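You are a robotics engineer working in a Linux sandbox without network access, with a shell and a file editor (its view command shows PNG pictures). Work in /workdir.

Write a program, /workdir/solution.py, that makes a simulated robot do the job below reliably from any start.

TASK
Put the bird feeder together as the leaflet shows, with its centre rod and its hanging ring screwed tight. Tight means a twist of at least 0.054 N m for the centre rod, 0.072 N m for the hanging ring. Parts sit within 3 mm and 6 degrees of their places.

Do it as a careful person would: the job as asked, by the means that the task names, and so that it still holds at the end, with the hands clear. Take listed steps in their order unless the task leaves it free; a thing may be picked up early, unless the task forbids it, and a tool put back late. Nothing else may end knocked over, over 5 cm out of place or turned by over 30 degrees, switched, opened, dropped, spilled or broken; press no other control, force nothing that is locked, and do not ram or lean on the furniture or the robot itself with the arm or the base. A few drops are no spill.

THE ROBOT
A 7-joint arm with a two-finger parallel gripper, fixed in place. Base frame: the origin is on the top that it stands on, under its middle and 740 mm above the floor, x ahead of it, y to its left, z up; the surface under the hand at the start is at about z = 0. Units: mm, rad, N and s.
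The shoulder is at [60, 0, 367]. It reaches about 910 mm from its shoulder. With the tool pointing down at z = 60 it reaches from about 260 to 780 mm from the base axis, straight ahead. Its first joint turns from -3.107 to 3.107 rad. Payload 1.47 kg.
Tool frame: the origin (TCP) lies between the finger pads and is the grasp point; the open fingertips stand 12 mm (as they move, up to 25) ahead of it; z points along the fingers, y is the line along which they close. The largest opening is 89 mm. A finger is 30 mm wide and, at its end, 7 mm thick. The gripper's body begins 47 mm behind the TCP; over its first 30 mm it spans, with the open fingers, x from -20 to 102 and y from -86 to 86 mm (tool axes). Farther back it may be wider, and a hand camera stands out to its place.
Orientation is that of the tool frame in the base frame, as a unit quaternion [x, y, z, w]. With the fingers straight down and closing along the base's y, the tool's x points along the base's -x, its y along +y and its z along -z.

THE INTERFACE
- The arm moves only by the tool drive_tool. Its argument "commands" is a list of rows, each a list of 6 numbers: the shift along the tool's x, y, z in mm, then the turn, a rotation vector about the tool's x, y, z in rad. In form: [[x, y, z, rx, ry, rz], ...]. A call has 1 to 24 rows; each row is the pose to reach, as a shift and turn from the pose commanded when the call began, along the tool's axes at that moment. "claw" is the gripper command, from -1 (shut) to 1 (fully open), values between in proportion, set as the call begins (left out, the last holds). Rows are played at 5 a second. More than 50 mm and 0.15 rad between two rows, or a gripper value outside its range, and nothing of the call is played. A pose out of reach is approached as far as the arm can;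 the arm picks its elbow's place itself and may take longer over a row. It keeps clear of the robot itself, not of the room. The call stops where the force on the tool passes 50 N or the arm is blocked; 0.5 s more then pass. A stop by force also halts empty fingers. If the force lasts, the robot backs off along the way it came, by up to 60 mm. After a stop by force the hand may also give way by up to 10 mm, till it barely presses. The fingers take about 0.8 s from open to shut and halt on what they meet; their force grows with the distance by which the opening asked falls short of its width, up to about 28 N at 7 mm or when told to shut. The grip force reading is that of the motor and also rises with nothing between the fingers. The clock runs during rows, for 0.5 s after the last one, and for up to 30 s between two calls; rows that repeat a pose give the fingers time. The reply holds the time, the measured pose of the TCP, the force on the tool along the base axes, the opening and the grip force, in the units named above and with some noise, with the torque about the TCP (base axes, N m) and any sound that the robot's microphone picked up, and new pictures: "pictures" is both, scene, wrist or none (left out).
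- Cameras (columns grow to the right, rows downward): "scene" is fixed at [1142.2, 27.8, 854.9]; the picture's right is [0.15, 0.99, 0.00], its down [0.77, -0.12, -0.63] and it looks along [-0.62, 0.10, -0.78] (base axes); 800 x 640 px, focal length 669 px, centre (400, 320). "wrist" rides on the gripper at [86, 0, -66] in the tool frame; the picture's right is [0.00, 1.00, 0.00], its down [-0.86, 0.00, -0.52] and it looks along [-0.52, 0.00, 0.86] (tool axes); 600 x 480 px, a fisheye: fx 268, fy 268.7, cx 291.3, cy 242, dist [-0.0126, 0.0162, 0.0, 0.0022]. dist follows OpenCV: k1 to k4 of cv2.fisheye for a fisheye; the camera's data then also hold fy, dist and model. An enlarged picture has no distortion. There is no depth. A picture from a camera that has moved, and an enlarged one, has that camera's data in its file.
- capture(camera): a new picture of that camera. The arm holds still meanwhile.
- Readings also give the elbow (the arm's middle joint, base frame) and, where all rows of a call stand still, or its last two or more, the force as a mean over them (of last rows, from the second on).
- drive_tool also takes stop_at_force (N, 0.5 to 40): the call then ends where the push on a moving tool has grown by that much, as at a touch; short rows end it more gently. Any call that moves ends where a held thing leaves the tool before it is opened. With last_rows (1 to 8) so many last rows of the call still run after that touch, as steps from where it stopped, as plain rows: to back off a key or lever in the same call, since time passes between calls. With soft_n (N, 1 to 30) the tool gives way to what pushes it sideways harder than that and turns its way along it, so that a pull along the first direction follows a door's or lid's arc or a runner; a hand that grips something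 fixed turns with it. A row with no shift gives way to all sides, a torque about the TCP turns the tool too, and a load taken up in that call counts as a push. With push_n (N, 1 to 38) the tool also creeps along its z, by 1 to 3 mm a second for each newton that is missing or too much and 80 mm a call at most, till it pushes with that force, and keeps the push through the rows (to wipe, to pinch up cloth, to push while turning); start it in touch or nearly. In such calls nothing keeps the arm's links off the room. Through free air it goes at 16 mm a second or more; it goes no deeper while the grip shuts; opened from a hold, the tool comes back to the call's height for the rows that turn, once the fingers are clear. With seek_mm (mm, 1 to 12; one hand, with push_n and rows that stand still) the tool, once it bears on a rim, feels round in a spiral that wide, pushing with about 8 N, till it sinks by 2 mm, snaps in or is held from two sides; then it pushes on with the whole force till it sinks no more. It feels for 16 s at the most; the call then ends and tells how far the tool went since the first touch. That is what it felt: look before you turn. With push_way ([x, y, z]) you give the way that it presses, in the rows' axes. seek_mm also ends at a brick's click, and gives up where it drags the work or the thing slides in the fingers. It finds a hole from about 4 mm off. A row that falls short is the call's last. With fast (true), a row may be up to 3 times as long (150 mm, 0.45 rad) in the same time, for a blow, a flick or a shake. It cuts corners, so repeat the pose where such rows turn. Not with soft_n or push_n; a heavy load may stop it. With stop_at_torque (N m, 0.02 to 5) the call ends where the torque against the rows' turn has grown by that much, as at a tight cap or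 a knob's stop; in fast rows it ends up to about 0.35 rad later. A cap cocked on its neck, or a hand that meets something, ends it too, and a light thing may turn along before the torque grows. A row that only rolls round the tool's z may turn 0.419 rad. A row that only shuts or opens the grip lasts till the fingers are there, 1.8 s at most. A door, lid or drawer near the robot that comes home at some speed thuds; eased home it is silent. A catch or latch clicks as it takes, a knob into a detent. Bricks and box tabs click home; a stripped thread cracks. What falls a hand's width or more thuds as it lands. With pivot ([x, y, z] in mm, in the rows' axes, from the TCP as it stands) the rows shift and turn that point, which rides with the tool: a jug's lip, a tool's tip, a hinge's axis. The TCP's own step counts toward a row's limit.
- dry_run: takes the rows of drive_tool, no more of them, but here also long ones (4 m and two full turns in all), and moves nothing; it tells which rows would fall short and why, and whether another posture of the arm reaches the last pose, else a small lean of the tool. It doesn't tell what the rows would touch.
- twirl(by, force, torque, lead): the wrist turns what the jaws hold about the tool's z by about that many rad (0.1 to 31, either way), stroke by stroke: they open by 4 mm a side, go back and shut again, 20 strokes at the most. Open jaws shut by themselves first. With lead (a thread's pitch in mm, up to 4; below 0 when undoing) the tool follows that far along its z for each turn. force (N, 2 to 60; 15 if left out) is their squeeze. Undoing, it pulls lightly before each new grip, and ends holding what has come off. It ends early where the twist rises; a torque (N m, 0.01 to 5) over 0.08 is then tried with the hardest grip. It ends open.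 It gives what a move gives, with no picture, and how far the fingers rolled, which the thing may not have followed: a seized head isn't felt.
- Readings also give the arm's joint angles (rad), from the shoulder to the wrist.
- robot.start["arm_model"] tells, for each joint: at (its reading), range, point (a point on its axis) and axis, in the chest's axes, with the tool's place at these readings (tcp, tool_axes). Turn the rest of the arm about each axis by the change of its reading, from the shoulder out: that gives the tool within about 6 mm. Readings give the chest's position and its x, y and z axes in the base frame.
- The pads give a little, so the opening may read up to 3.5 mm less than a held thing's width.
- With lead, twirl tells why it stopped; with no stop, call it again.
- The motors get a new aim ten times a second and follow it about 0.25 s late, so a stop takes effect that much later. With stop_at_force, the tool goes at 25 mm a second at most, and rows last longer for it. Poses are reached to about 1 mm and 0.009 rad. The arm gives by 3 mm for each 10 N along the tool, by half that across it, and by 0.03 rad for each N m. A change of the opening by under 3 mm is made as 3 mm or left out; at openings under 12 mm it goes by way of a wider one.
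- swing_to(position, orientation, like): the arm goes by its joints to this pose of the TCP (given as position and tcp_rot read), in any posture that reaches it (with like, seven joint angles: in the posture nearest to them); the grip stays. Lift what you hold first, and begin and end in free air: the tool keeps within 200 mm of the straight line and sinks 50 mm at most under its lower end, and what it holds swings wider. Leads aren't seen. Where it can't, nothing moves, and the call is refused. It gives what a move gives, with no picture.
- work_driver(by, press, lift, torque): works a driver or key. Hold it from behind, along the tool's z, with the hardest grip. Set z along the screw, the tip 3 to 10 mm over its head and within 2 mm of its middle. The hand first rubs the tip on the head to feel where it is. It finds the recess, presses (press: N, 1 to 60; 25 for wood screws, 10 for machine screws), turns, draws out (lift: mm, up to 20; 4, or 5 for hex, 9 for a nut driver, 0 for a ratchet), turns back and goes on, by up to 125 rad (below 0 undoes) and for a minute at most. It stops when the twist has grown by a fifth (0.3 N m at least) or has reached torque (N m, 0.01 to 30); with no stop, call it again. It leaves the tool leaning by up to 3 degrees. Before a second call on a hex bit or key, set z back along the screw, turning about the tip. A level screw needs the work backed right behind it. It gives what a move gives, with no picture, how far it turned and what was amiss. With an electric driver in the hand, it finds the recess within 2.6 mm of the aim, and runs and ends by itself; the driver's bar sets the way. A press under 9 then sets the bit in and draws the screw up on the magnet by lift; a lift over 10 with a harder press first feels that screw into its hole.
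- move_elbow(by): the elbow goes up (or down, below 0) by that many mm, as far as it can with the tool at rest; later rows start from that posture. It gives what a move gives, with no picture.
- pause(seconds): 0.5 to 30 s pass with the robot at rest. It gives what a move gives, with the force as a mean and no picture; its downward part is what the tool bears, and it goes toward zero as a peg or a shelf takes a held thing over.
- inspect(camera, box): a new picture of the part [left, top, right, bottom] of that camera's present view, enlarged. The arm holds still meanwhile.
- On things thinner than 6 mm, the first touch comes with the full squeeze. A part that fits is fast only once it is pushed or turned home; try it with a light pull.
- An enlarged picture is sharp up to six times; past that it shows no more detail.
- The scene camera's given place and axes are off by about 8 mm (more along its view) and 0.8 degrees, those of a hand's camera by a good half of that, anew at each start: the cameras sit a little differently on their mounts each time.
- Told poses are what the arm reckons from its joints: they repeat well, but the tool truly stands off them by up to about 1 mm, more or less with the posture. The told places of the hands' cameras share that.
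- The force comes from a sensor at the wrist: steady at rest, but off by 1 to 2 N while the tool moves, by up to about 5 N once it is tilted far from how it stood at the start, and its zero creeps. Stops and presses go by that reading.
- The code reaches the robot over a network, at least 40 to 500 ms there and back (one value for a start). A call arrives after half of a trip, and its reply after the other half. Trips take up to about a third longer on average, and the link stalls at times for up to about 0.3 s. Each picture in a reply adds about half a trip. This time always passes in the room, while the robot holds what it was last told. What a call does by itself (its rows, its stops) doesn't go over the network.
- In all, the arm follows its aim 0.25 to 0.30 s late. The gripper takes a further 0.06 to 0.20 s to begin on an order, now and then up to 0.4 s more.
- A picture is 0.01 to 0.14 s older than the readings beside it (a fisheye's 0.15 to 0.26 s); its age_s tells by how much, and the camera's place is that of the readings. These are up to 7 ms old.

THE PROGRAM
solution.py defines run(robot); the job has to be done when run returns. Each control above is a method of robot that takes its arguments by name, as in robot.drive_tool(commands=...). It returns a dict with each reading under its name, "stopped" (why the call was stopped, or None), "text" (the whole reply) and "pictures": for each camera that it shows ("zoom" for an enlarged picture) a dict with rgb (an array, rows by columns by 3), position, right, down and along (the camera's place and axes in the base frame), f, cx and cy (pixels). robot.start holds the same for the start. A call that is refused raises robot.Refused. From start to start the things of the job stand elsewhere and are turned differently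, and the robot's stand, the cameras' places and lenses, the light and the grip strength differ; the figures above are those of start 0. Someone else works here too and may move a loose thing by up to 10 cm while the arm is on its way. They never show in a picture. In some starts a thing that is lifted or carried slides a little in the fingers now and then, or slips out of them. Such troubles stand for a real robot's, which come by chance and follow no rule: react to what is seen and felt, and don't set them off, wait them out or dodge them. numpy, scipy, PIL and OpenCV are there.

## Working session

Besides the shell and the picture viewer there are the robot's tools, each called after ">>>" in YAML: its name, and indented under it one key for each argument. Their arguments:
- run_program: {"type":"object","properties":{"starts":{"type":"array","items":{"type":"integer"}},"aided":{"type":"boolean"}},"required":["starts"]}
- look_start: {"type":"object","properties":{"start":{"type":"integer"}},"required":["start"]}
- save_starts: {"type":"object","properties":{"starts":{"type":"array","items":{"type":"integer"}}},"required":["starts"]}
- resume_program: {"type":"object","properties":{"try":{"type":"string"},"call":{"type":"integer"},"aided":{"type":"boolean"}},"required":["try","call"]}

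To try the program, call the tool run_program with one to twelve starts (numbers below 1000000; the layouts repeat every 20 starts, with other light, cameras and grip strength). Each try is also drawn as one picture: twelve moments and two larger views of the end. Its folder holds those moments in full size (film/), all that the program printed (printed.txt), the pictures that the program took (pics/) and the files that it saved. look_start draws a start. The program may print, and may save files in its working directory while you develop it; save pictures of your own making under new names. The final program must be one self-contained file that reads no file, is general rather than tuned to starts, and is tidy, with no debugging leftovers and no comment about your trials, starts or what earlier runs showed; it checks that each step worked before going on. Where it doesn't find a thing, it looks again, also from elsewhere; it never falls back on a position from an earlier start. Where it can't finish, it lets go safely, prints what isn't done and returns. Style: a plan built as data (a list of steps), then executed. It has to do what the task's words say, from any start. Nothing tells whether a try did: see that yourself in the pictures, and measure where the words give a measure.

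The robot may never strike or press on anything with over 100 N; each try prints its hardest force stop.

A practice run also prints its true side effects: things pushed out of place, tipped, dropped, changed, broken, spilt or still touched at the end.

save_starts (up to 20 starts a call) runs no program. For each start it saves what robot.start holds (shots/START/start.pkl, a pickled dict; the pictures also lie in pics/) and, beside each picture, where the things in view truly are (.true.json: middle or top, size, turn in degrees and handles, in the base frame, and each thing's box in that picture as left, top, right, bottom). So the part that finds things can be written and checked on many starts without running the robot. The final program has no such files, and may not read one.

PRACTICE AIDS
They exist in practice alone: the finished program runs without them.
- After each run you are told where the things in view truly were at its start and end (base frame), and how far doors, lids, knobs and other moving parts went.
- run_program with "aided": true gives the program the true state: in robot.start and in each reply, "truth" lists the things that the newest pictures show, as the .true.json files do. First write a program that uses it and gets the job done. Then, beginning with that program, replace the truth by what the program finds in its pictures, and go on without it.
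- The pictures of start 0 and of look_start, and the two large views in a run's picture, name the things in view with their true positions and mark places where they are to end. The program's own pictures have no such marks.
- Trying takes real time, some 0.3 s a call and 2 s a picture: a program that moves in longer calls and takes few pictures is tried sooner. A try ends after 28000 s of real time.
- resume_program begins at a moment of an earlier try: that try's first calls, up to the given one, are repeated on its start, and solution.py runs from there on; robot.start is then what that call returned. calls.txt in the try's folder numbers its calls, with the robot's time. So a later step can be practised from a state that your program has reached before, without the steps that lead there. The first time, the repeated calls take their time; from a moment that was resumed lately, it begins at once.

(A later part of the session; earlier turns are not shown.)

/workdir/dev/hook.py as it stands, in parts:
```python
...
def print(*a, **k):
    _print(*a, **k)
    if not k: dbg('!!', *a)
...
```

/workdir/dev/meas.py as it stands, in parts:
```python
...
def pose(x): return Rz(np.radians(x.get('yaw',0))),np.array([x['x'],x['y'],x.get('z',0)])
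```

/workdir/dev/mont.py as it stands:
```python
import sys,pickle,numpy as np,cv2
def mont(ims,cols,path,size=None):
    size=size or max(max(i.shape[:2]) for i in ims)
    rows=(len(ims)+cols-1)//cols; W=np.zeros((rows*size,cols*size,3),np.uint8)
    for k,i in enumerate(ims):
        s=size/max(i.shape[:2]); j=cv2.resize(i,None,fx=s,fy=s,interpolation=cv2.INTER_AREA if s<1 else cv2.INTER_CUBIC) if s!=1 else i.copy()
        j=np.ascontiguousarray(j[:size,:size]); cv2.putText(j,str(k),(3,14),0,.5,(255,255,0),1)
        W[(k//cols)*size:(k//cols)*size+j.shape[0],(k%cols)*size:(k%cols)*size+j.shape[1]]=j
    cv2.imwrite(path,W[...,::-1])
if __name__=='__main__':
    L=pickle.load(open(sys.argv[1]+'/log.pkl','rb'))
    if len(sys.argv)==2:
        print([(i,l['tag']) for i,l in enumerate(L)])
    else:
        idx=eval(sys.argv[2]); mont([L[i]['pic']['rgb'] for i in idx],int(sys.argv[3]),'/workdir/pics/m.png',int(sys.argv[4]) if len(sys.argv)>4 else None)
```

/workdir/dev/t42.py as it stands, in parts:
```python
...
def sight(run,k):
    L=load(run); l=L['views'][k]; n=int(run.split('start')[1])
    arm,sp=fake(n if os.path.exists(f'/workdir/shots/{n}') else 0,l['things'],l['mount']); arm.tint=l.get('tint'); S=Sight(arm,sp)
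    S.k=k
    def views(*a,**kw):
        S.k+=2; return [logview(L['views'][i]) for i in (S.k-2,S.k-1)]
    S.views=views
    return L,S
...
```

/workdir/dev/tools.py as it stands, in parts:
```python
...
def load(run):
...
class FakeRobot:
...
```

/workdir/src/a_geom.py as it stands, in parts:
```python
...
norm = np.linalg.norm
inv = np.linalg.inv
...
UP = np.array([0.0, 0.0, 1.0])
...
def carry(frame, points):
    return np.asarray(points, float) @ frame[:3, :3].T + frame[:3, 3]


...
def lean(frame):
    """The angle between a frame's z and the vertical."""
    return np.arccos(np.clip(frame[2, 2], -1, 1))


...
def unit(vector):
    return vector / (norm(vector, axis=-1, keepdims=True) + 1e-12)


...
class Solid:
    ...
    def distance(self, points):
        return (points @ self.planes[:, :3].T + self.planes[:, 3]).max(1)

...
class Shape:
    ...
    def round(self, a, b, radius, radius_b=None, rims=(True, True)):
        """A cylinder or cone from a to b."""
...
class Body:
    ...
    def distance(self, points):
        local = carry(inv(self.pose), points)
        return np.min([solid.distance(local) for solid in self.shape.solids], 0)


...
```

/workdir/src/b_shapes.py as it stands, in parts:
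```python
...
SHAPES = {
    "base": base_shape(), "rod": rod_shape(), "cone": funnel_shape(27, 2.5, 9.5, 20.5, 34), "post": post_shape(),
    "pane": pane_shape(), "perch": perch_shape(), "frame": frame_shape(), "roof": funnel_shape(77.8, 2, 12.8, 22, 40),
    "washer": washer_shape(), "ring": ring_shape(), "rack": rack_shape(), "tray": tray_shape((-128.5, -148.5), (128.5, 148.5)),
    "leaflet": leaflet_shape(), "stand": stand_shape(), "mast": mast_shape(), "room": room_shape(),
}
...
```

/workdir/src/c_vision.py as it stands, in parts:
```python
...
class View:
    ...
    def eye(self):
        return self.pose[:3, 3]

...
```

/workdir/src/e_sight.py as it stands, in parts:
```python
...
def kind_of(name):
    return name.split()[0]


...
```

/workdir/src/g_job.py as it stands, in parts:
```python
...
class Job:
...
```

View /workdir/runs/041_start1026/film.png

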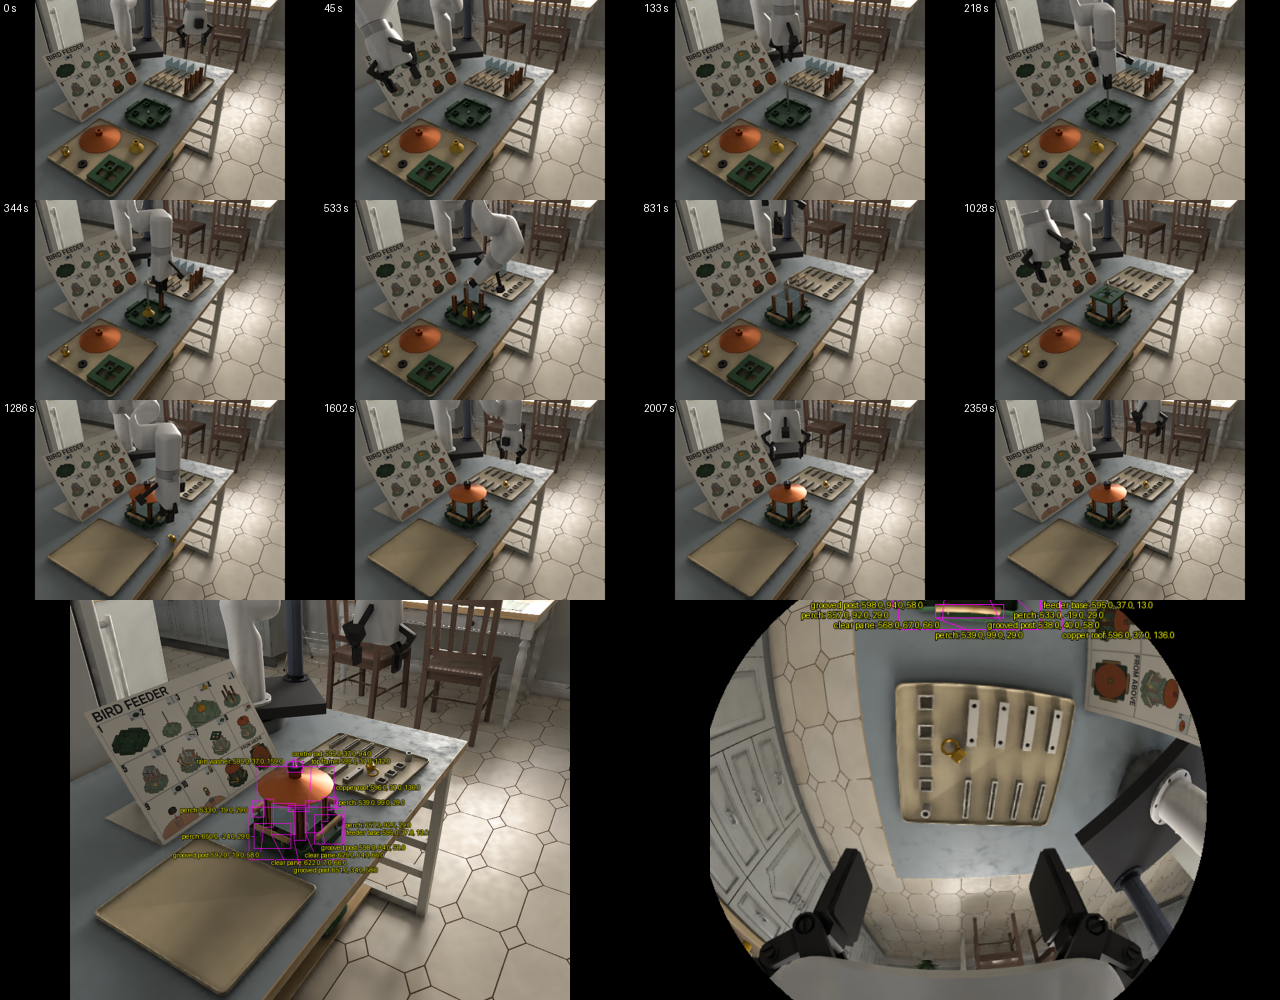

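View /workdir/runs/041_start1033/film.png

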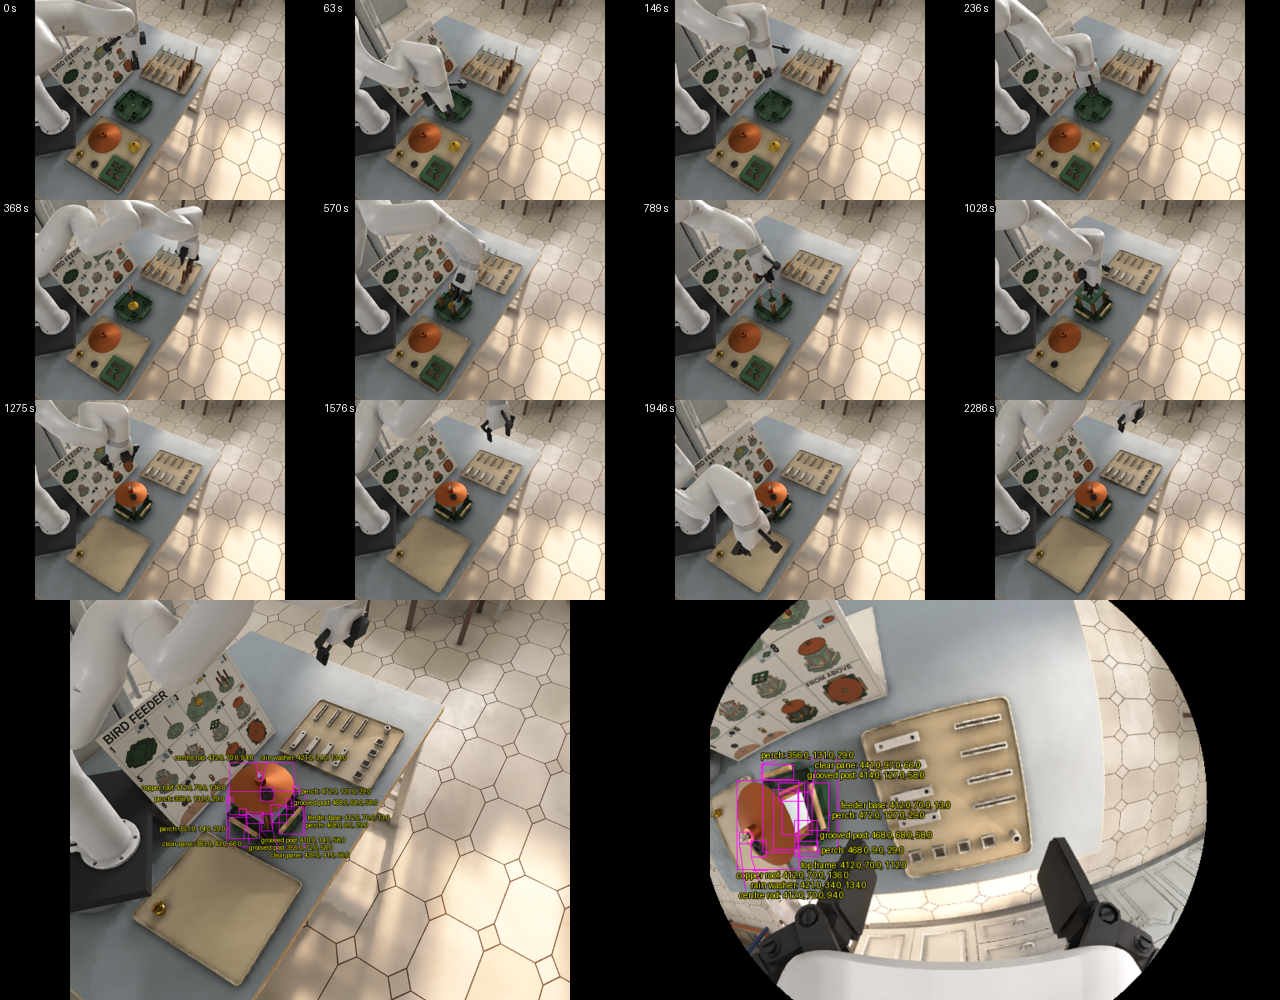

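```bash
cd /workdir; cat b; cat dev/hook.py; cat dev/x1.py; cat build.sh
```

```text
#!/bin/bash
# ./b LAST [resume state]
cd /workdir; printf 'LAST = "%s"\nRESUME = "%s"\n' "$1" "${2:+/workdir/runs/$2}" > /tmp/cfg.py; ./build.sh dev "dev/x1.py /tmp/cfg.py"


# ======== development hooks (not part of the final program)
import pickle as _pk, time as _time, traceback as _tb, sys as _sys
np.set_printoptions(precision=2, suppress=True, linewidth=220)
_LOG = []; _CALLS = [0]; _STATE = {}
def xyz(T): return np.r_[T[:3, 3], np.degrees(heading(T)), np.degrees(lean(T))].round(2)
class _Robot:
    def __init__(s, r): s.r = r; s.start = r.start; s.Refused = r.Refused; s.f = open('calls.log', 'w')
    def __getattr__(s, name):
        def call(**k):
            t = _time.time(); a = getattr(s.r, name)(**k); _CALLS[0] += 1
            if a.get('truth'): _STATE['truth'] = a['truth']
            kk = {x: y for x, y in k.items() if x not in ('commands', 'like', 'orientation')}
            extra = [l for l in a['text'].split('\n') if l.split(':')[0] not in ('time', 'position', 'tcp_rot', 'ft_force', 'moment', 'finger_gap', 'grasp_force', 'joint angles', 'elbow', 'chest position', 'chest axes', "joints allow a turn about the tool's z of")] if name not in ('inspect', 'capture') else ''
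            if name in ('inspect', 'capture'): print(_CALLS[0], name, kk, 'pic', len(_LOG), file=s.f, flush=True)
            else: print(_CALLS[0], name, kk, len(k.get('commands', ())), np.array(k['commands'][-1]) if 'commands' in k else '', '->', a.get('time'), a.get('position'), 'f', a.get('ft_force'), 'm', a.get('moment'), 'gap', a.get('finger_gap'), 'q', np.array(a.get('joint angles', [])), extra, '%.1fs' % (_time.time() - t), file=s.f, flush=True)
            return a
        return call
_view_init = View.__init__
def _init(self, picture, tool=None, mount=None, *a, **k):
    _view_init(self, picture, tool, mount, *a, **k)
    arm = _STATE.get('arm'); space = _STATE.get('space')
    self.index = len(_LOG)
    _LOG.append(dict(pic=picture, tint=self.tint, tool=tool, mount=mount, call=_CALLS[0], opening=arm and arm.opening, truth=_STATE.get('truth'),
                     held=arm and arm.held and (_kind(arm.held), arm.held.pose.copy()),
                     things=space and {n: b.pose.copy() for n, b in space.things.items()}, at=arm and arm.tool, scene=arm and arm.scene and arm.scene.pose))
    with open('log.stream', 'ab') as f: _pk.dump(_LOG[-1], f)
    if len(_LOG) > 8: _LOG[-1] = None
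View.__init__ = _init
def _kind(body): return [k for k, v in SHAPES.items() if v is body.shape][0]
_space_init = Space.__init__
def _sinit(self, arm): _space_init(self, arm); _STATE.update(arm=arm, space=self)
Space.__init__ = _sinit
_DBG = open('dbg.log', 'w')
def dbg(*a): _print('#%d' % (_CALLS[0] + _STATE.get('call0', 0)), 'p%d' % (len(_LOG) - 1), *a, file=_DBG, flush=True)
_print = print
def print(*a, **k):
    _print(*a, **k)
    if not k: dbg('!!', *a)
_run = run
def run(robot):
    t = _time.time()
    try:
        (dev_main if 'dev_main' in globals() else _run)(_Robot(robot))
    except Exception:
        _tb.print_exc(file=_sys.stdout); _tb.print_exc(file=_DBG); _DBG.flush()
    finally:
        sp = _STATE.get('space')
        _pk.dump(dict(things=sp and {n: b.pose for n, b in sp.things.items()}, mount=sp and sp.arm.mount), open('log.pkl', 'wb'))
        print('calls', _CALLS[0], 'pictures', len(_LOG), 'real %.0f s' % (_time.time() - t), 'cpu %.0f s' % _time.process_time(), 'MB %.0f' % (__import__('resource').getrusage(0).ru_maxrss / 1e3))

def _save(job, tag):
    _pk.dump(dict(things={n: b.pose for n, b in job.things.items()}, mount=job.arm.mount, tint=job.arm.tint, feeder=job.sight.feeder, call=_CALLS[0] + _STATE.get('call0', 0),
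                  wrist={k: v for k, v in _LOG[0]['pic'].items()}, scene=job.arm.scene.pose, scene_pic=_STATE['scene_pic']), open('state_%s.pkl' % tag.replace(' ', ''), 'wb'))
    dbg('==', tag, 'call', _CALLS[0] + _STATE.get('call0', 0), 'real %.0f' % (_time.time() - _T0))
_T0 = _time.time()
def dev_main(robot):
    if RESUME:
        st = _pk.load(open(RESUME, 'rb')); robot.start.setdefault('pictures', {})['wrist'] = st['wrist']; _STATE['call0'] = st['call']
    job = Job(robot)
    if RESUME:
        job.things.update({n: Body(SHAPES[kind_of(n)], p) for n, p in st['things'].items()}); job.arm.mount = st['mount']; job.arm.tint = st['tint']; job.sight.feeder[:] = st['feeder']; _STATE['scene_pic'] = st['scene_pic']; job.arm.scene = View(st['scene_pic']); job.arm.scene.pose = st['scene']
    else:
        job.survey(); _STATE['scene_pic'] = _LOG[job.arm.scene.index]['pic']; _save(job, 'survey')
    for step in PLAN:
        if LAST == 'survey': return
        if step.name not in job.sight.feeder:
            job.fit(step); _save(job, step.name)
            if step.name == LAST: return
    print('review', job.sight.review())
#!/bin/bash
# build.sh            -> final program;  build.sh dev [extra.py] -> with development hooks
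cd /workdir
if [ "$1" = dev ]; then cat src/*.py dev/hook.py $2 > solution.py; else cat src/*.py | grep -v '^\s*dbg(' > solution.py; fi
python3 -m py_compile solution.py && wc -l solution.py; rm -rf __pycache__
```

```bash
cd /workdir; cat src/a_geom.py; sed -n 1,128p src/b_shapes.py
```

```text
"""Assembles the bird feeder in the order of its leaflet.

The hand camera is calibrated on the feeder base. Every part is found by fitting
its outline to pictures, measured again in the fingers, set in its place by
sight and touch, and checked there. Units: mm, rad, N. Poses are 4 x 4 matrices.
"""
import collections
import contextlib
import copy
import functools
import itertools
import operator
from dataclasses import dataclass, replace

import cv2
import numpy as np
from scipy.spatial import ConvexHull
from scipy.spatial.transform import Rotation

rad = np.radians
norm = np.linalg.norm
inv = np.linalg.inv
score = operator.itemgetter(0)
UP = np.array([0.0, 0.0, 1.0])
QUARTERS = [k * np.pi / 2 for k in range(4)]


class Trouble(Exception):
    """A step did not work. The message says what was seen or felt; place, where a lost part was last."""

    def __init__(self, message, place=None):
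        super().__init__(message)
        self.place = place


# ---------------------------------------------------------------- geometry

def turn(vector):
    return cv2.Rodrigues(np.array(vector, float))[0]


def turn_of(matrix):
    return Rotation.from_matrix(matrix[:3, :3]).as_rotvec()


def pose(position=(0, 0, 0), rotation=(0, 0, 0)):
    """A pose from a position and a rotation matrix or rotation vector."""
    result = np.eye(4)
    result[:3, :3] = rotation if np.ndim(rotation) == 2 else turn(rotation)
    result[:3, 3] = position
    return result


def spin(angle):
    return pose(rotation=(0, 0, angle))


def upended(length):
    return pose(length * UP, (np.pi, 0, 0))


def carry(frame, points):
    return np.asarray(points, float) @ frame[:3, :3].T + frame[:3, 3]


def shifted(frame, shift):
    return pose(frame[:3, 3] + shift, frame[:3, :3])


def raised(frame, height):
    return shifted(frame, height * UP)


def heading(frame):
    return np.arctan2(frame[1, 0], frame[0, 0])


def lean(frame):
    """The angle between a frame's z and the vertical."""
    return np.arccos(np.clip(frame[2, 2], -1, 1))


def level(frame, height=0.0):
    """The frame set upright at a height."""
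    return pose((*frame[:2, 3], height), (0, 0, heading(frame)))


def apart(a, b):
    return norm(a[:3, 3] - b[:3, 3])


def wrap(angle, period=2 * np.pi):
    return (angle + period / 2) % period - period / 2


def unit(vector):
    return vector / (norm(vector, axis=-1, keepdims=True) + 1e-12)


def around(axis, count):
    """Unit vectors evenly spread around an axis."""
    axis = unit(np.asarray(axis, float))
    first = unit(np.cross(axis, (0, 1, 0) if abs(axis[1]) < 0.9 else (1, 0, 0)))
    angles = np.arange(count) * 2 * np.pi / count
    return np.outer(np.cos(angles), first) + np.outer(np.sin(angles), np.cross(axis, first))


def along(a, b, step, margin=0.0):
    """Points on the line from a to b, a margin clear of its ends."""
    length = norm(b - a)
    margin = min(margin, length / 3)
    count = max(2, int(np.ceil((length - 2 * margin) / step)) + 1)
    return a + np.outer(np.linspace(margin, length - margin, count), unit(b - a))


def corners(low, high):
    return np.array(list(itertools.product(*zip(low, high))), float)


def pointing_down(yaw, pitch=0.0, roll=0.0):
    """Tool axes with x along yaw; roll swings the fingers about that line, pitch toward it."""
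    return turn((0, 0, yaw)) @ np.diag([1.0, -1, -1]) @ turn((roll, 0, 0)) @ turn((0, pitch, 0))


class Solid:
    """A convex lump: its bounding planes and points along its edges."""

    def __init__(self, vertices):
        hull = ConvexHull(vertices)
        self.planes = np.unique(hull.equations.round(5), axis=0)
        self.centre = (vertices.min(0) + vertices.max(0)) / 2
        self.radius = norm(vertices - self.centre, axis=1).max()
        self.vertices = vertices
        points = []
        for face, others in enumerate(hull.neighbors):
            for k, other in enumerate(others):
                if other > face and hull.equations[face, :3] @ hull.equations[other, :3] < 0.9999:
                    a, b = vertices[np.delete(hull.simplices[face], k)]
                    points.append(along(a, b, max(4.0, self.radius / 20)))
        self.points = np.unique(np.vstack(points).round(2), axis=0)

    def distance(self, points):
        return (points @ self.planes[:, :3].T + self.planes[:, 3]).max(1)

    def hides(self, points, eye):
        depth = points @ self.planes[:, :3].T + self.planes[:, 3] + 0.2
        slope = (eye - points) @ self.planes[:, :3].T
        crossing = -depth / np.where(abs(slope) < 1e-9, 1e-9, slope)
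        enters = np.where(slope < 0, crossing, 0).max(1)
        leaves = np.where(slope >= 0, crossing, 1).min(1)
        return np.maximum(enters, 0) < np.minimum(leaves, 1)


class Shape:
    """A rigid thing: convex lumps and the edges that show in a picture.

    Parts can lie on its floor. A flat thing lies square against the finger pads.
    """

    def __init__(self, clear=False, flat=False, floor=-np.inf):
        self.clear, self.flat, self.floor = clear, flat, floor
        self.solids, self.lines, self.circles, self.flanks = [], [], [], []

    def lump(self, vertices):
        self.solids.append(Solid(np.asarray(vertices, float)))

    def block(self, low, high, frame=np.eye(4), seen=True):
        points = carry(frame, corners(low, high))
        self.lump(points)
        if seen:
            self.lines += [(points[i], points[i | bit]) for i in range(8) for bit in (1, 2, 4) if not i & bit]

    def square(self, low, high, z, frame=np.eye(4)):
        points = carry(frame, corners((*low, z), (*high, z)))[[0, 2, 6, 4]]
        self.lines += list(zip(points, np.roll(points, 1, 0)))

    def circle(self, centre, radius, axis=UP):
        self.circles.append((np.array(centre, float), radius, unit(np.array(axis, float))))

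    def round(self, a, b, radius, radius_b=None, rims=(True, True)):
        """A cylinder or cone from a to b."""
        a, b = np.array(a, float), np.array(b, float)
        radius_b = radius if radius_b is None else radius_b
        ring = around(b - a, 16)
        self.lump(np.r_[a + radius * ring, b + radius_b * ring])
        self.flanks.append((a, b, radius, radius_b))
        for shown, centre, size in zip(rims, (a, b), (radius, radius_b)):
            if shown:
                self.circle(centre, size, b - a)

    def vertices(self):
        return np.vstack([solid.vertices for solid in self.solids])

    def centre(self):
        return (self.vertices.min(0) + self.vertices.max(0)) / 2

    def radius(self):
        return norm(self.vertices - self.centre, axis=1).max()

    def balls(self):
        return np.array([s.centre for s in self.solids]), np.array([s.radius for s in self.solids])

    def core(self):
        """Some points spread through the inside."""
        points = np.random.default_rng(0).uniform(self.vertices.min(0), self.vertices.max(0), (600, 3))
        return points[np.min([solid.distance(points) for solid in self.solids], 0) < -0.7][:30]

    def outline(self, eye, step):
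        """Points on the edges, with their directions, for an eye in the shape's frame."""
        lines = list(self.lines)
        for a, b, radius, radius_b in self.flanks:
            axis = unit(b - a)
            height = (eye - a) @ axis
            out = eye - a - height * axis
            cosine = (radius + (radius_b - radius) * height / norm(b - a)) / (norm(out) + 1e-9)
            if abs(cosine) < 1:
                for side in (-1, 1):
                    way = cosine * unit(out) + side * np.sqrt(1 - cosine ** 2) * np.cross(axis, unit(out))
                    lines.append((a + radius * way, b + radius_b * way))
        points = [along(a, b, step, 1.0) for a, b in lines]
        ways = [np.tile(unit(b - a), (len(p), 1)) for (a, b), p in zip(lines, points)]
        for centre, radius, axis in self.circles:
            ring = around(axis, max(12, int(2 * np.pi * radius / step)))
            points.append(centre + radius * ring)
            ways.append(np.cross(axis, ring))
        return np.vstack(points), np.vstack(ways)

    def hides(self, points, eye):
        """Which points the shape hides from an eye, all in its own frame."""
        hidden = np.zeros(len(points), bool)
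        sight = unit(points - eye)
        for solid in self.solids:
            near = ~hidden & (norm(np.cross(sight, solid.centre - eye), axis=1) < solid.radius)
            if near.any():
                hidden[near] = solid.hides(points[near], eye)
        return hidden


@dataclass
class Body:
    shape: Shape
    pose: np.ndarray

    @property
    def centre(self):
        return carry(self.pose, self.shape.centre)

    @property
    def vertices(self):
        return carry(self.pose, self.shape.vertices)

    @property
    def lengthwise(self):
        return self.pose[:3, np.ptp(self.shape.vertices, axis=0).argmax()]

    def hides(self, points, eye):
        back = inv(self.pose)
        return self.shape.hides(carry(back, points), carry(back, eye))

    def distance(self, points):
        local = carry(inv(self.pose), points)
        return np.min([solid.distance(local) for solid in self.shape.solids], 0)


class Group(Shape):
    """Several bodies that are looked for as one, in the frame of the first."""

    def __init__(self, bodies):
        super().__init__()
        self.members = [Body(body.shape, inv(bodies[0].pose) @ body.pose) for body in bodies]
        self.vertices = np.vstack([member.vertices for member in self.members])

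    def outline(self, eye, step):
        lines = [(member.pose, *member.shape.outline(carry(inv(member.pose), eye), step)) for member in self.members]
        return (np.vstack([carry(at, points) for at, points, _ in lines]),
                np.vstack([ways @ at[:3, :3].T for at, _, ways in lines]))

    def hides(self, points, eye):
        return np.any([member.hides(points, eye) for member in self.members if not member.shape.clear], 0)


def gap_between(a, b, limit):
    """The room between two bodies, counted up to a limit."""
    if norm(a.centre - b.centre) - a.shape.radius - b.shape.radius > limit:
        return limit
    there = inv(b.pose) @ a.pose
    back = inv(there)
    (centres_a, radii_a), (centres_b, radii_b) = a.shape.balls, b.shape.balls
    rough = norm(carry(there, centres_a)[:, None] - centres_b, axis=2) - radii_a[:, None] - radii_b
    for i, j in zip(*np.nonzero(rough < limit)):
        one, other = a.shape.solids[i], b.shape.solids[j]
        if other.distance(carry(there, one.centre[None]))[0] - one.radius > limit:
            continue
        if one.distance(carry(back, other.centre[None]))[0] - other.radius > limit:
            continue
        limit = min(limit, other.distance(carry(there, one.points)).min(),
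                    one.distance(carry(back, other.points)).min())
    return limit


# ---------------------------------------------------------------- the things
# A part's frame lies in the middle of its foot, with z up as it stands in the feeder.

TRAY_FLOOR, TRAY_RIM = 4.0, 11.0
SOCKET, SOCKET_TOP, BASE_FLOOR = 40.0, 26.0, 8.0
LEDGE, LEDGE_TOP, PIN = 83.0, 22.0, 28.0
STUD_TOP, ROD_FOOT, ROD_TOP = 24.0, 14.0, 174.0
WIDEST = 89.0
PLAY = 2.3


def base_shape():
    shape = Shape(floor=BASE_FLOOR)
    shape.block((-73, -73, 0), (73, 73, BASE_FLOOR), seen=False)
    for side in map(spin, QUARTERS):
        shape.block((72, -73, 0), (75, 73, 26), side, seen=False)
        shape.block((74, -38, 0), (91, 38, LEDGE_TOP), side)
        shape.block((SOCKET - 11.3, SOCKET - 11.3, BASE_FLOOR - 1), (SOCKET + 11.3, SOCKET + 11.3, SOCKET_TOP), side)
        shape.square((SOCKET - 9.3,) * 2, (SOCKET + 9.3,) * 2, SOCKET_TOP, side)
        for y in (-PIN, PIN):
            shape.circle(carry(side, (LEDGE, y, LEDGE_TOP)), 3.4)
    shape.round((0, 0, BASE_FLOOR), (0, 0, ROD_FOOT), 5, rims=(False, True))
    shape.round((0, 0, ROD_FOOT), (0, 0, STUD_TOP - 1), 3, rims=(False, False))
    shape.circle((0, 0, STUD_TOP), 2)
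    return shape


def rod_shape():
    shape = Shape()
    shape.round((0, 0, 0), (0, 0, 147), 5)
    shape.round((0, 0, 149), (0, 0, 159), 3, rims=(True, False))
    shape.circle((0, 0, 160), 2.0)
    return shape


def funnel_shape(radius, brim, neck, shoulder, top):
    shape = Shape()
    shape.round((0, 0, 0), (0, 0, brim), radius, rims=(True, False))
    shape.round((0, 0, brim), (0, 0, shoulder), radius, neck)
    shape.round((0, 0, shoulder), (0, 0, top), neck, rims=(False, True))
    shape.circle((0, 0, top), 5.6)
    return shape


def post_shape():
    shape = Shape(flat=True)
    shape.block((-4.2, -4.2, 0), (4.2, 4.2, 100), seen=False)
    for side in map(spin, QUARTERS):
        shape.block((2.2, 2.2, 0), (7.9, 7.9, 100), side, seen=False)
        path = carry(side, [(7.9, 2.2, 0), (7.9, 7.9, 0), (2.2, 7.9, 0)])
        shape.lines += [(point, point + 100 * UP) for point in path]
        shape.lines += [(path[k] + z * UP, path[k + 1] + z * UP) for k in (0, 1) for z in (0, 100)]
        for z in (0, 100):
            notch = carry(side, [(7.9, 2.2, z), (4.2, 2.2, z), (4.2, -2.2, z), (7.9, -2.2, z)])
            shape.lines += list(zip(notch, notch[1:]))
    return shape


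def pane_shape():
    shape = Shape(clear=True)
    shape.block((-35.5, -1.5, 0), (35.5, 1.5, 80))
    return shape


def perch_shape():
    shape = Shape()
    shape.round((-43, 0, 36), (43, 0, 36), 6, rims=(False, False))
    for side in (-1, 1):
        shape.circle((side * 44, 0, 36), 5, (1, 0, 0))
        shape.round((side * PIN, 0, 0), (side * PIN, 0, 31), 3, rims=(True, False))
    return shape


def frame_shape():
    shape = Shape()
    shape.block((-52.3, -52.3, 0), (52.3, 52.3, 11.5))
    shape.round((0, 0, 11.5), (0, 0, 23), 10.7, rims=(False, True))
    shape.circle((0, 0, 23), 5.6)
    for side in map(spin, QUARTERS):
        shape.square((5, 5), (32.6, 32.6), 11.5, side)
    return shape


def washer_shape():
    shape = Shape()
    shape.round((0, 0, 0), (0, 0, 7), 15.45)
    shape.circle((0, 0, 7), 6.3)
    return shape


def ring_shape():
    shape = Shape()
    shape.round((0, 0, 0), (0, 0, 13), 11.9)
    shape.round((0, 0, 13), (0, 0, 16), 11.9, 8.8, rims=(False, True))
    loop = (0, 0, 28) + 13.1 * around((0, 1, 0), 14)
    for a, b in zip(loop, np.roll(loop, 1, 0)):
        shape.round(a, b, 2.8, rims=(False, False))
    return shape


def tray_shape(low, high):
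    shape = Shape(floor=TRAY_FLOOR)
    (x0, y0), (x1, y1) = low, high
    shape.block((x0, y0, 0), (x1, y1, TRAY_FLOOR), seen=False)
    for a, b in (((x0, y0), (x1, y0 + 4)), ((x0, y1 - 4), (x1, y1)), ((x0, y0), (x0 + 4, y1)), ((x1 - 4, y0), (x1, y1))):
        shape.block((*a, 0), (*b, TRAY_RIM), seen=False)
    for x in (x0, x1):
        shape.lines.append((np.array([x, y0 + 12, TRAY_RIM]), np.array([x, y1 - 12, TRAY_RIM])))
    for y in (y0, y1):
        shape.lines.append((np.array([x0 + 12, y, TRAY_RIM]), np.array([x1 - 12, y, TRAY_RIM])))
    return shape


HOLDERS = {
    "rod": [pose((193.5, 0, TRAY_FLOOR))],
    "post": [pose((48 * k, 0, TRAY_FLOOR)) for k in range(4)],
    "pane": [pose((167.6, 73.6 + 47 * k, TRAY_FLOOR)) for k in range(4)],
    "perch": [pose((29.9, 73.6 + 47 * k, TRAY_FLOOR)) for k in range(4)],
}
HOLDER_DEPTH = {"rod": 25.0, "post": 12.0, "pane": 14.0, "perch": 14.0}


def rack_shape():
    """The tray with the holders; its frame lies in the first post's holder."""
    shape = tray_shape((-31.2, -49.7), (225.8, 246))
    for kind, half in (("post", (11, 11)), ("pane", (39, 5)), ("perch", (37.9, 7.8))):
        for holder in HOLDERS[kind]:
```

```bash
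cd /workdir; sed -n 1,92p src/c_vision.py; sed -n 324,390p src/c_vision.py; cat dev/x3.py dev/x4.py; pip list 2>/dev/null | head -40; grep -h "slipped\|has slid" runs/*/printed.txt | sort | uniq -c
```

```text
# ---------------------------------------------------------------- seeing

class View:
    """A picture with the pose of its camera (x right, y down, z ahead).

    tint is the table's colour in it; slack tells by how much its place may be off against the other pictures'.
    """

    def __init__(self, picture, tool=None, mount=None, covers=(), tint=(-0.08, 0.08, 0)):
        self.rgb, self.tint, self.slack = picture["rgb"], tint, 0.0
        self.focal = np.array([picture["f"], picture.get("fy", picture["f"])])
        self.middle = np.array([picture["cx"], picture["cy"]])
        self.bend = picture.get("dist") if picture.get("model") == "fisheye" else None
        self.size = np.array(self.rgb.shape[1::-1])
        self.tool, self.covers = tool, list(covers)
        self.pose = told_pose(picture) if tool is None else tool @ mount
        self.tones = np.sqrt(self.rgb.astype(np.float32) + 4) * 16
        self.tones *= 170 / np.percentile(self.tones, 75)
        self.cache = {}
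        self.open = self.inside(np.dstack(np.meshgrid(*map(np.arange, self.size)))).astype(np.float32)

    @property
    def eye(self):
        return self.pose[:3, 3]

    def pixels(self, local):
        """Picture places of points given in the camera's frame."""
        if self.bend is None:
            flat = local[..., :2] / np.maximum(local[..., 2:], 1e-3)
        else:
            out = norm(local[..., :2], axis=-1, keepdims=True) + 1e-9
            angle = np.arctan2(out, local[..., 2:])
            flat = local[..., :2] / out * angle * np.polyval([*self.bend[::-1], 1], angle ** 2)
        return self.middle + self.focal * flat

    def project(self, points):
        return self.pixels((points - self.eye) @ self.pose[:3, :3])

    def inside(self, pixels, margin=4):
        within = ((pixels > margin) & (pixels < self.size - 1 - margin)).all(-1)
        if self.bend is not None:
            within &= norm(pixels - self.middle, axis=-1) < 1.07 * self.focal[0] - margin
        return within

    def scale(self, point):
        """Pixels to a millimetre at a point."""
        offset = point - self.eye
        return self.focal[0] / max(norm(offset) if self.bend is not None else offset @ self.pose[:3, 2], 1.0)

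    def blurred(self, sigma):
        sigma = round(max(sigma, 0.8), 1)
        if sigma not in self.cache:
            self.cache[sigma] = cv2.GaussianBlur(self.tones, (0, 0), sigma)
        return self.cache[sigma]

    def colours(self):
        """Red and blue against green, and the brightness against the picture's, as logarithms."""
        logs = np.log(cv2.GaussianBlur(self.rgb.astype(np.float32), (0, 0), 1.0) + 6)
        green = logs[..., 1:2]
        return np.concatenate([logs[..., [0, 2]] - green, green - np.percentile(green, 65)], -1)

    def likeness(self, kind):
        """From 0 to 1, how much each pixel has the colour of a kind of part."""
        if kind not in self.cache:
            middle, spread = COLOURS[kind]
            self.cache[kind] = np.exp(-0.5 * (((self.colours() - self.tint - middle) / spread) ** 2).sum(-1)).astype(np.float32)
        return self.cache[kind]

    def without(self, bodies):
        """A copy in which a search passes over the bodies; of a clear one, only over its outline."""
        view = copy.copy(self)
        view.open = self.open.copy()
        for body in (*self.covers, *bodies):
            for solid in body.shape.solids:
                local = carry(inv(self.pose) @ body.pose, solid.points)
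                local = local[local[:, 2] > 0.3 * norm(local, axis=1)]
                if len(local) > 2 and solid.vertices[:, 2].max() > body.shape.floor:
                    hull = cv2.convexHull(self.pixels(local).round().astype(np.int32))
                    cv2.polylines(view.open, [hull], True, 0, 5 if body.shape.clear else 2)
                    if not body.shape.clear:
                        cv2.fillConvexPoly(view.open, hull, 0)
        return view

    def sees(self, points, covers=()):
        seen = self.inside(self.project(points))
        for body in (*self.covers, *covers):
            if not body.shape.clear and seen.any():
                seen[seen] = ~body.hides(points[seen], self.eye)
        return seen




def colouring(body, views, kind, shifts=np.zeros((1, 3))):
    """For each shift of the body, how much its inside has the colour of its kind in every picture."""
    points = carry(body.pose, body.shape.core) + shifts[:, None]
    shares = [sample(view.likeness(kind) * view.open, view.project(points))[..., 0].mean(1) for view in views]
    return np.mean(shares, 0)


def resting(kind, tilt, yaw, place):
    """A loose part tipped about its x axis, with its middle over a place on which it rests."""
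    body = Body(SHAPES[kind], spin(yaw) @ pose(rotation=(tilt, 0, 0)))
    body.pose = shifted(body.pose, place - (*body.centre[:2], body.vertices[:, 2].min()))
    return body


def hunt(kind, views, middle, reach, tilt):
    """The likeliest places of a loose part within reach of a point."""
    shape, step = SHAPES[kind], 4.0
    shifts, finds = plane_grid((reach, reach), step).reshape(-1, 3), []
    period = 2 * np.pi if tilt else 2 * np.pi / len(KINDS[kind].turns)
    for yaw in np.arange(0, period, min(1.6 * step / shape.radius, 0.5)):
        body = resting(kind, tilt, yaw, middle)
        colour = 0.15 + colouring(body, views, kind, shifts)
        near = np.argsort(-colour)[:len(shifts) // (1 if kind in ("pane", "rod") else 12)]
        edges = [contrasts(body, views, (), some, step).mean(1) for some in np.array_split(shifts[near], len(near) // 3000 + 1)]
        scores = colour[near] * np.concatenate(edges) ** 2
        finds += [(scores[k], Body(shape, shifted(body.pose, shifts[near[k]]))) for k in np.argsort(-scores)[:6]]
    chosen = []
    for _, body in sorted(finds, key=score, reverse=True):
        if len(chosen) < 3 and not any(alike(body, other) for other in chosen):
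            chosen.append(body)
    return chosen


def hunt_in_row(kind, views, rack):
    """For each lean, the likeliest place of a part that has fallen among its holders and is still in line with them."""
    middle = carry(rack, np.mean(HOLDERS[kind], 0)[:3, 3])
    shifts = plane_grid((24, 130), 2.0).reshape(-1, 3) @ rack[:3, :3].T
    for tilt in rad(either(*range(14, 80, 3))):
        yield best_of([resting(kind, tilt, heading(rack), middle)], views, (), shifts, 2.0)


def alike(a, b):
    return norm(a.centre - b.centre) < 0.5 * a.shape.radius and a.pose[:3, 2] @ b.pose[:3, 2] > 0.7


def lean_into_place(body, views, covers, reach):
    """Fits a part that may lie in any way: it is turned about one axis after another, and slid all ways each time."""
    for step, swing in ((reach / 4, 0.3), (reach / 7, 0.15), (0.7, 0.06)):
        shifts = np.array(list(itertools.product(grid(4 * step, step), repeat=3)))
        for axis in (UP, *around(UP, 4)[:2] @ turn((0, 0, heading(body.pose))).T):
            turns = [turned(body, body.centre, angle * axis) for angle in grid(swing, 1.3 * step / body.shape.radius)]
            body = best_of(turns, views, covers, shifts[shifts[:, 2] >= min(-2 * step - body.vertices[:, 2].min(), 0)], step)
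    return refine(body, views, (1.5, 1.5, 1.5, 0.04, 0.04, 0.04), covers, windows=(1.2, 0.9, 0.7, 0.6))


def by_its_ends(body, views, covers):
    """The body, slid along its length if its ends then show clearly better."""
    def merit(slide):
        return sum(evidence(Body(body.shape, shifted(body.pose, slide * body.lengthwise)), view, covers) for view in views)

    slide = max(grid(20, 1.0), key=lambda slide: merit(slide) - 8 * (slide != 0))
    return Body(body.shape, shifted(body.pose, slide * body.lengthwise))

# practice only: some parts are let go in the air after their lift, to try the recoveries
_pick = Job.pick
_SETS = (("rod 1", "post 2", "pane 1", "perch 1"), ("cone", "pane 2", "pane 4", "perch 2"), ("cone", "post 1", "pane 1", "frame", "roof"))
def _drops(job):
    if 'rng' not in _STATE:
        _STATE['rng'] = np.random.default_rng(int(abs(job.things['base'].pose[0, 3]) * 100))
        _STATE['drops'] = set(_SETS[_STATE['rng'].integers(3)]); _STATE['all'] = set(_STATE['drops']); print('drops', sorted(_STATE['drops']))
    return _STATE['drops']
def _let_fall(self, step):
    _pick(self, step)
    if step.name in _drops(self) and self.arm.held:
        _STATE['drops'].remove(step.name); arm, rng = self.arm, _STATE['rng']
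        for _ in range(6):
            goal = shifted(arm.tool, np.r_[rng.uniform(-18, 18, 2), rng.uniform(5, 55)])
            if self.space.hand_clear(goal, arm.opening, 4) and arm.joints.solve(goal) is not None:
                arm.line(goal, 8, stop_at_force=12); break
        place = arm.load.centre; low = arm.load.vertices[:, 2].min(); arm.held = None; print("LET FALL", step.name, place.round(), 'from %.0f' % low)
        arm.fingers(min(arm.opening + 12, WIDEST)); arm.rest(); arm.fingers(0)
        raise Trouble("let fall", place)
Job.pick = _let_fall
_withdraw = Job.withdraw
def _timed(self):
    if _time.process_time() > _STATE['until']: raise TimeoutError()
    _withdraw(self)
Job.withdraw = _timed
def dev_main(robot):
    job = Job(robot); _STATE['until'] = 1e9
    job.survey(); _STATE['scene_pic'] = _LOG[job.arm.scene.index]['pic']; _save(job, 'survey'); _drops(job)
    last = max(k for k, step in enumerate(PLAN) if step.name in _STATE['all'] or kind_of(step.name) == 'pane')
    failed = []
    for step in PLAN[:last + 1]:
        kind = kind_of(step.name)
        if ('rod' in failed and kind in ('cone', 'frame', 'roof')) or ('post' in failed and kind in ('pane', 'frame', 'roof')): continue
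        _STATE['until'] = _time.process_time() + 330
        try:
            job.fit(step); _save(job, step.name)
        except (Trouble, TimeoutError):
            print('FAILED', step.name); failed.append(kind); _STATE['until'] = 1e9; job.leave(step.name)
    print('failed', failed)

# practice only: some parts are let go in the air after their lift, to try the recoveries
_pick = Job.pick
_SETS = (("pane 1",), ("pane 2",), ("pane 2",))
def _drops(job):
    if 'rng' not in _STATE:
        _STATE['rng'] = np.random.default_rng(int(abs(job.things['base'].pose[0, 3]) * 100))
        _STATE['drops'] = set(_SETS[_STATE['rng'].integers(3)]); _STATE['all'] = set(_STATE['drops']); print('drops', sorted(_STATE['drops']))
    return _STATE['drops']
def _let_fall(self, step):
    _pick(self, step)
    if step.name in _drops(self) and self.arm.held:
        _STATE['drops'].remove(step.name); arm, rng = self.arm, _STATE['rng']
        for _ in range(6):
            goal = shifted(arm.tool, np.r_[rng.uniform(-11, 11, 2), rng.uniform(5, 35)])
            if self.space.hand_clear(goal, arm.opening, 4) and arm.joints.solve(goal) is not None:
                arm.line(goal, 8, stop_at_force=12); break
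        place = arm.load.centre; low = arm.load.vertices[:, 2].min(); arm.held = None; print("LET FALL", step.name, place.round(), 'from %.0f' % low)
        arm.fingers(min(arm.opening + 12, WIDEST)); arm.rest(); arm.fingers(0)
        raise Trouble("let fall", place)
Job.pick = _let_fall
_withdraw = Job.withdraw
def _timed(self):
    if _time.process_time() > _STATE['until']: raise TimeoutError()
    _withdraw(self)
Job.withdraw = _timed
def dev_main(robot):
    job = Job(robot); _STATE['until'] = 1e9
    job.survey(); _STATE['scene_pic'] = _LOG[job.arm.scene.index]['pic']; _save(job, 'survey'); _drops(job)
    last = max(k for k, step in enumerate(PLAN) if step.name in _STATE['all'] or kind_of(step.name) == 'pane')
    failed = []
    for step in PLAN[:last + 1]:
        kind = kind_of(step.name)
        if kind == 'cone' or 'pane' in failed: continue
        if ('rod' in failed and kind in ('cone', 'frame', 'roof')) or ('post' in failed and kind in ('pane', 'frame', 'roof')): continue
        _STATE['until'] = _time.process_time() + 300
        try:
            job.fit(step); _save(job, step.name)
        except (Trouble, TimeoutError):
            print('FAILED', step.name); failed.append(kind); _STATE['until'] = 1e9; job.leave(step.name)
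    print('failed', failed)
      4 pane 1: the part slipped out of the fingers
      2 pane 2: the part slipped out of the fingers
      4 pane 3: the part slipped out of the fingers
      1 pane 4: the part slipped out of the fingers
      1 perch 2: the part slipped out of the fingers
      4 ring: the part slipped out of the fingers
      1 roof: the part slipped out of the fingers
      8 washer: the part slipped out of the fingers
```

```bash
cd /workdir/dev; cat > t120.py <<'E'
# settle small parts on and around the built feeder (penalty contacts, many at once)
from tools import *
import tools,sys,time
from scipy.ndimage import map_coordinates
tools.dbg=lambda *a:None
def scene(run,upto):
    st=pickle.load(open(f'/workdir/runs/{run}/state_{upto}.pkl','rb')); job=Job(FakeRobot(5))
    job.things.update({n:Body(SHAPES[kind_of(n)],p.copy()) for n,p in st['things'].items()}); job.arm.mount=st['mount']; job.sight.feeder[:]=st['feeder']
    return job
def sdf(bodies,lo,hi,h=1.5):
    n=((hi-lo)/h).astype(int)+1; G=np.minimum(np.broadcast_to((lo[2]+h*np.arange(n[2])).astype(np.float32),n),6).copy()
    for b in bodies:
        back=inv(b.pose)
        for s in b.shape.solids:
            V=carry(b.pose,s.vertices); a=np.clip(((V.min(0)-6-lo)/h).astype(int),0,n); c=np.clip(((V.max(0)+6-lo)/h).astype(int)+2,0,n)
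            if (c<=a).any(): continue
            P=np.stack(np.meshgrid(*[lo[k]+h*np.arange(a[k],c[k]) for k in range(3)],indexing='ij'),-1)
            d=np.concatenate([s.distance(carry(back,q)) for q in np.array_split(P.reshape(-1,3),P.size//300000+1)]).reshape(P.shape[:3])
            sl=tuple(slice(a[k],c[k]) for k in range(3)); G[sl]=np.minimum(G[sl],d)
    return G
COM={'ring':(0,0,14.2),'washer':(0,0,3.5)}
def settle(kind,G,lo,xy,rng,h=1.5,mu=.55):
    sh=SHAPES[kind]; com=np.array(COM.get(kind,sh.centre),float); pts=np.vstack([s.points for s in sh.solids])
    keep=[]
    for p in pts[rng.permutation(len(pts))]:
        if not keep or norm(np.array(keep)-p,axis=1).min()>2.8: keep.append(p)
    pts=np.array(keep)-com; N=len(xy); I=(pts**2).sum(1).mean()*.5
    R=Rotation.random(N,random_state=rng.integers(1e6)); x=np.c_[xy,np.full(N,215.)]
    def dist(W): return map_coordinates(G,((W-lo)/h).reshape(-1,3).T,order=1,mode='nearest').reshape(W.shape[:-1])
    r=np.einsum('nij,pj->npi',R.as_matrix(),pts)
    for _ in range(110): x[:,2]-=2*(dist(x[:,None]+r).min(1)>3)
    v=np.c_[rng.normal(0,110,(N,2)),np.full(N,-150.)]; w=rng.normal(0,5,(N,3)); dt=5e-4
    for t in range(3600):
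        r=np.einsum('nij,pj->npi',R.as_matrix(),pts); W=x[:,None]+r; d=dist(W); i,j=np.nonzero(d<0)
        F=np.zeros((N,3)); T=np.zeros((N,3))
        if len(i):
            p=W[i,j]; n=unit(np.stack([dist(p+e*.5)-dist(p-e*.5) for e in np.eye(3)],-1)); u=v[i]+np.cross(w[i],r[i,j]); un=(u*n).sum(1)
            cnt=np.bincount(i,minlength=N)[i]; fn=np.maximum(-d[i,j]*1.2e5-un*260,0)/cnt; ut=u-un[:,None]*n
            f=fn[:,None]*n-unit(ut)*np.minimum(mu*fn,norm(ut,axis=1)*700/cnt)[:,None]
            np.add.at(F,i,f); np.add.at(T,i,np.cross(r[i,j],f))
        v+=dt*(F-9810*UP); w+=dt*T/I; damp=1-dt*(3 if t<2400 else 25); v[:,:2]*=damp; w*=damp
        x+=dt*v; R=Rotation.from_rotvec(w*dt)*R
    return [pose(xx-M@com,M) for xx,M in zip(x,R.as_matrix())]
if __name__=='__main__':
    job=scene('034_start171','washer'); base=job.things['base'].pose; back=inv(base); rng=np.random.default_rng(0)
    B=[Body(b.shape,back@b.pose) for n,b in job.things.items() if n in job.sight.feeder]
    lo,hi=np.array([-190,-190,-6.]),np.array([190,190,200.]); G=sdf(B,lo,hi); out={}
    for kind in ('ring','washer'):
        t=time.time(); xy=rng.uniform(-115,115,(160,2)); out[kind]=settle(kind,G,lo,xy,rng,mu=.55 if kind=='ring' else .9)
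        C=np.array([Body(SHAPES[kind],p).centre for p in out[kind]]); m=abs(C[:,:2]).max(1)
        print(kind,'%.0f s'%(time.time()-t),'roof',(C[:,2]>100).sum(),'on base',((C[:,2]<100)&(m<92)).sum(),'beside',((m>=92)&(m<120)).sum(),'far',(m>=120).sum())
        print(np.sort([round(np.degrees(lean(p))) for p,k in zip(out[kind],m) if k>=120]))
    pickle.dump(out,open('/workdir/dev/settled.pkl','wb'))
E
ls ../runs/034_*/state_washer.pkl ../runs/029_*/state_washer.pkl ../runs/030_*/state_washer.pkl ../runs/026_*/state_washer.pkl ../runs/025_*/state_washer.pkl | sed 's/.*runs.//;s/.state.*//' | tr '\n' ' '; export OMP_NUM_THREADS=1 OPENBLAS_NUM_THREADS=1; time python3 t120.py
```

```text
025_start21 025_start23 025_start31 025_start34 025_start41 025_start44 025_start45 025_start46 025_start49 025_start51 025_start52 025_start58 026_start60 026_start61 026_start62 026_start63 026_start68 026_start69 026_start70 026_start71 026_start73 026_start76 026_start77 026_start79 029_start120 029_start128 029_start140 029_start141 029_start143 029_start145 029_start146 029_start148 029_start149 029_start152 029_start153 030_start150 030_start151 030_start154 030_start156 030_start157 030_start158 030_start159 030_start161 030_start164 030_start165 030_start168 034_start162 034_start171 034_start180 034_start181 034_start183 034_start184 034_start186 034_start188 034_start189 034_start193 ring 22 s roof 2 on base 15 beside 67 far 76
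[ 95  95  95  95  95 102 102 102 102 102 102 102 102 102 102 102 102 107 107 107 107 107 107 107 107 107 107 107 107 107 107 107 107 107 107 107 107 107 107 107 107 107 107 107 107 107 107 107 107
 107 107 107 107 107 107 107 107 107 107 107 107 107 107 107 107 107 107 107 107 107 107 107 107 107 107 107]
washer 13 s roof 25 on base 42 beside 59 far 34
[  0   0   0   0   0   0   0   0   0  90  90  90  90  90  90  90 180 180 180 180 180 180 180 180 180 180 180 180 180 180 180 180 180 180]
real	0m36.616s
user	0m36.369s
sys	0m0.148s
```

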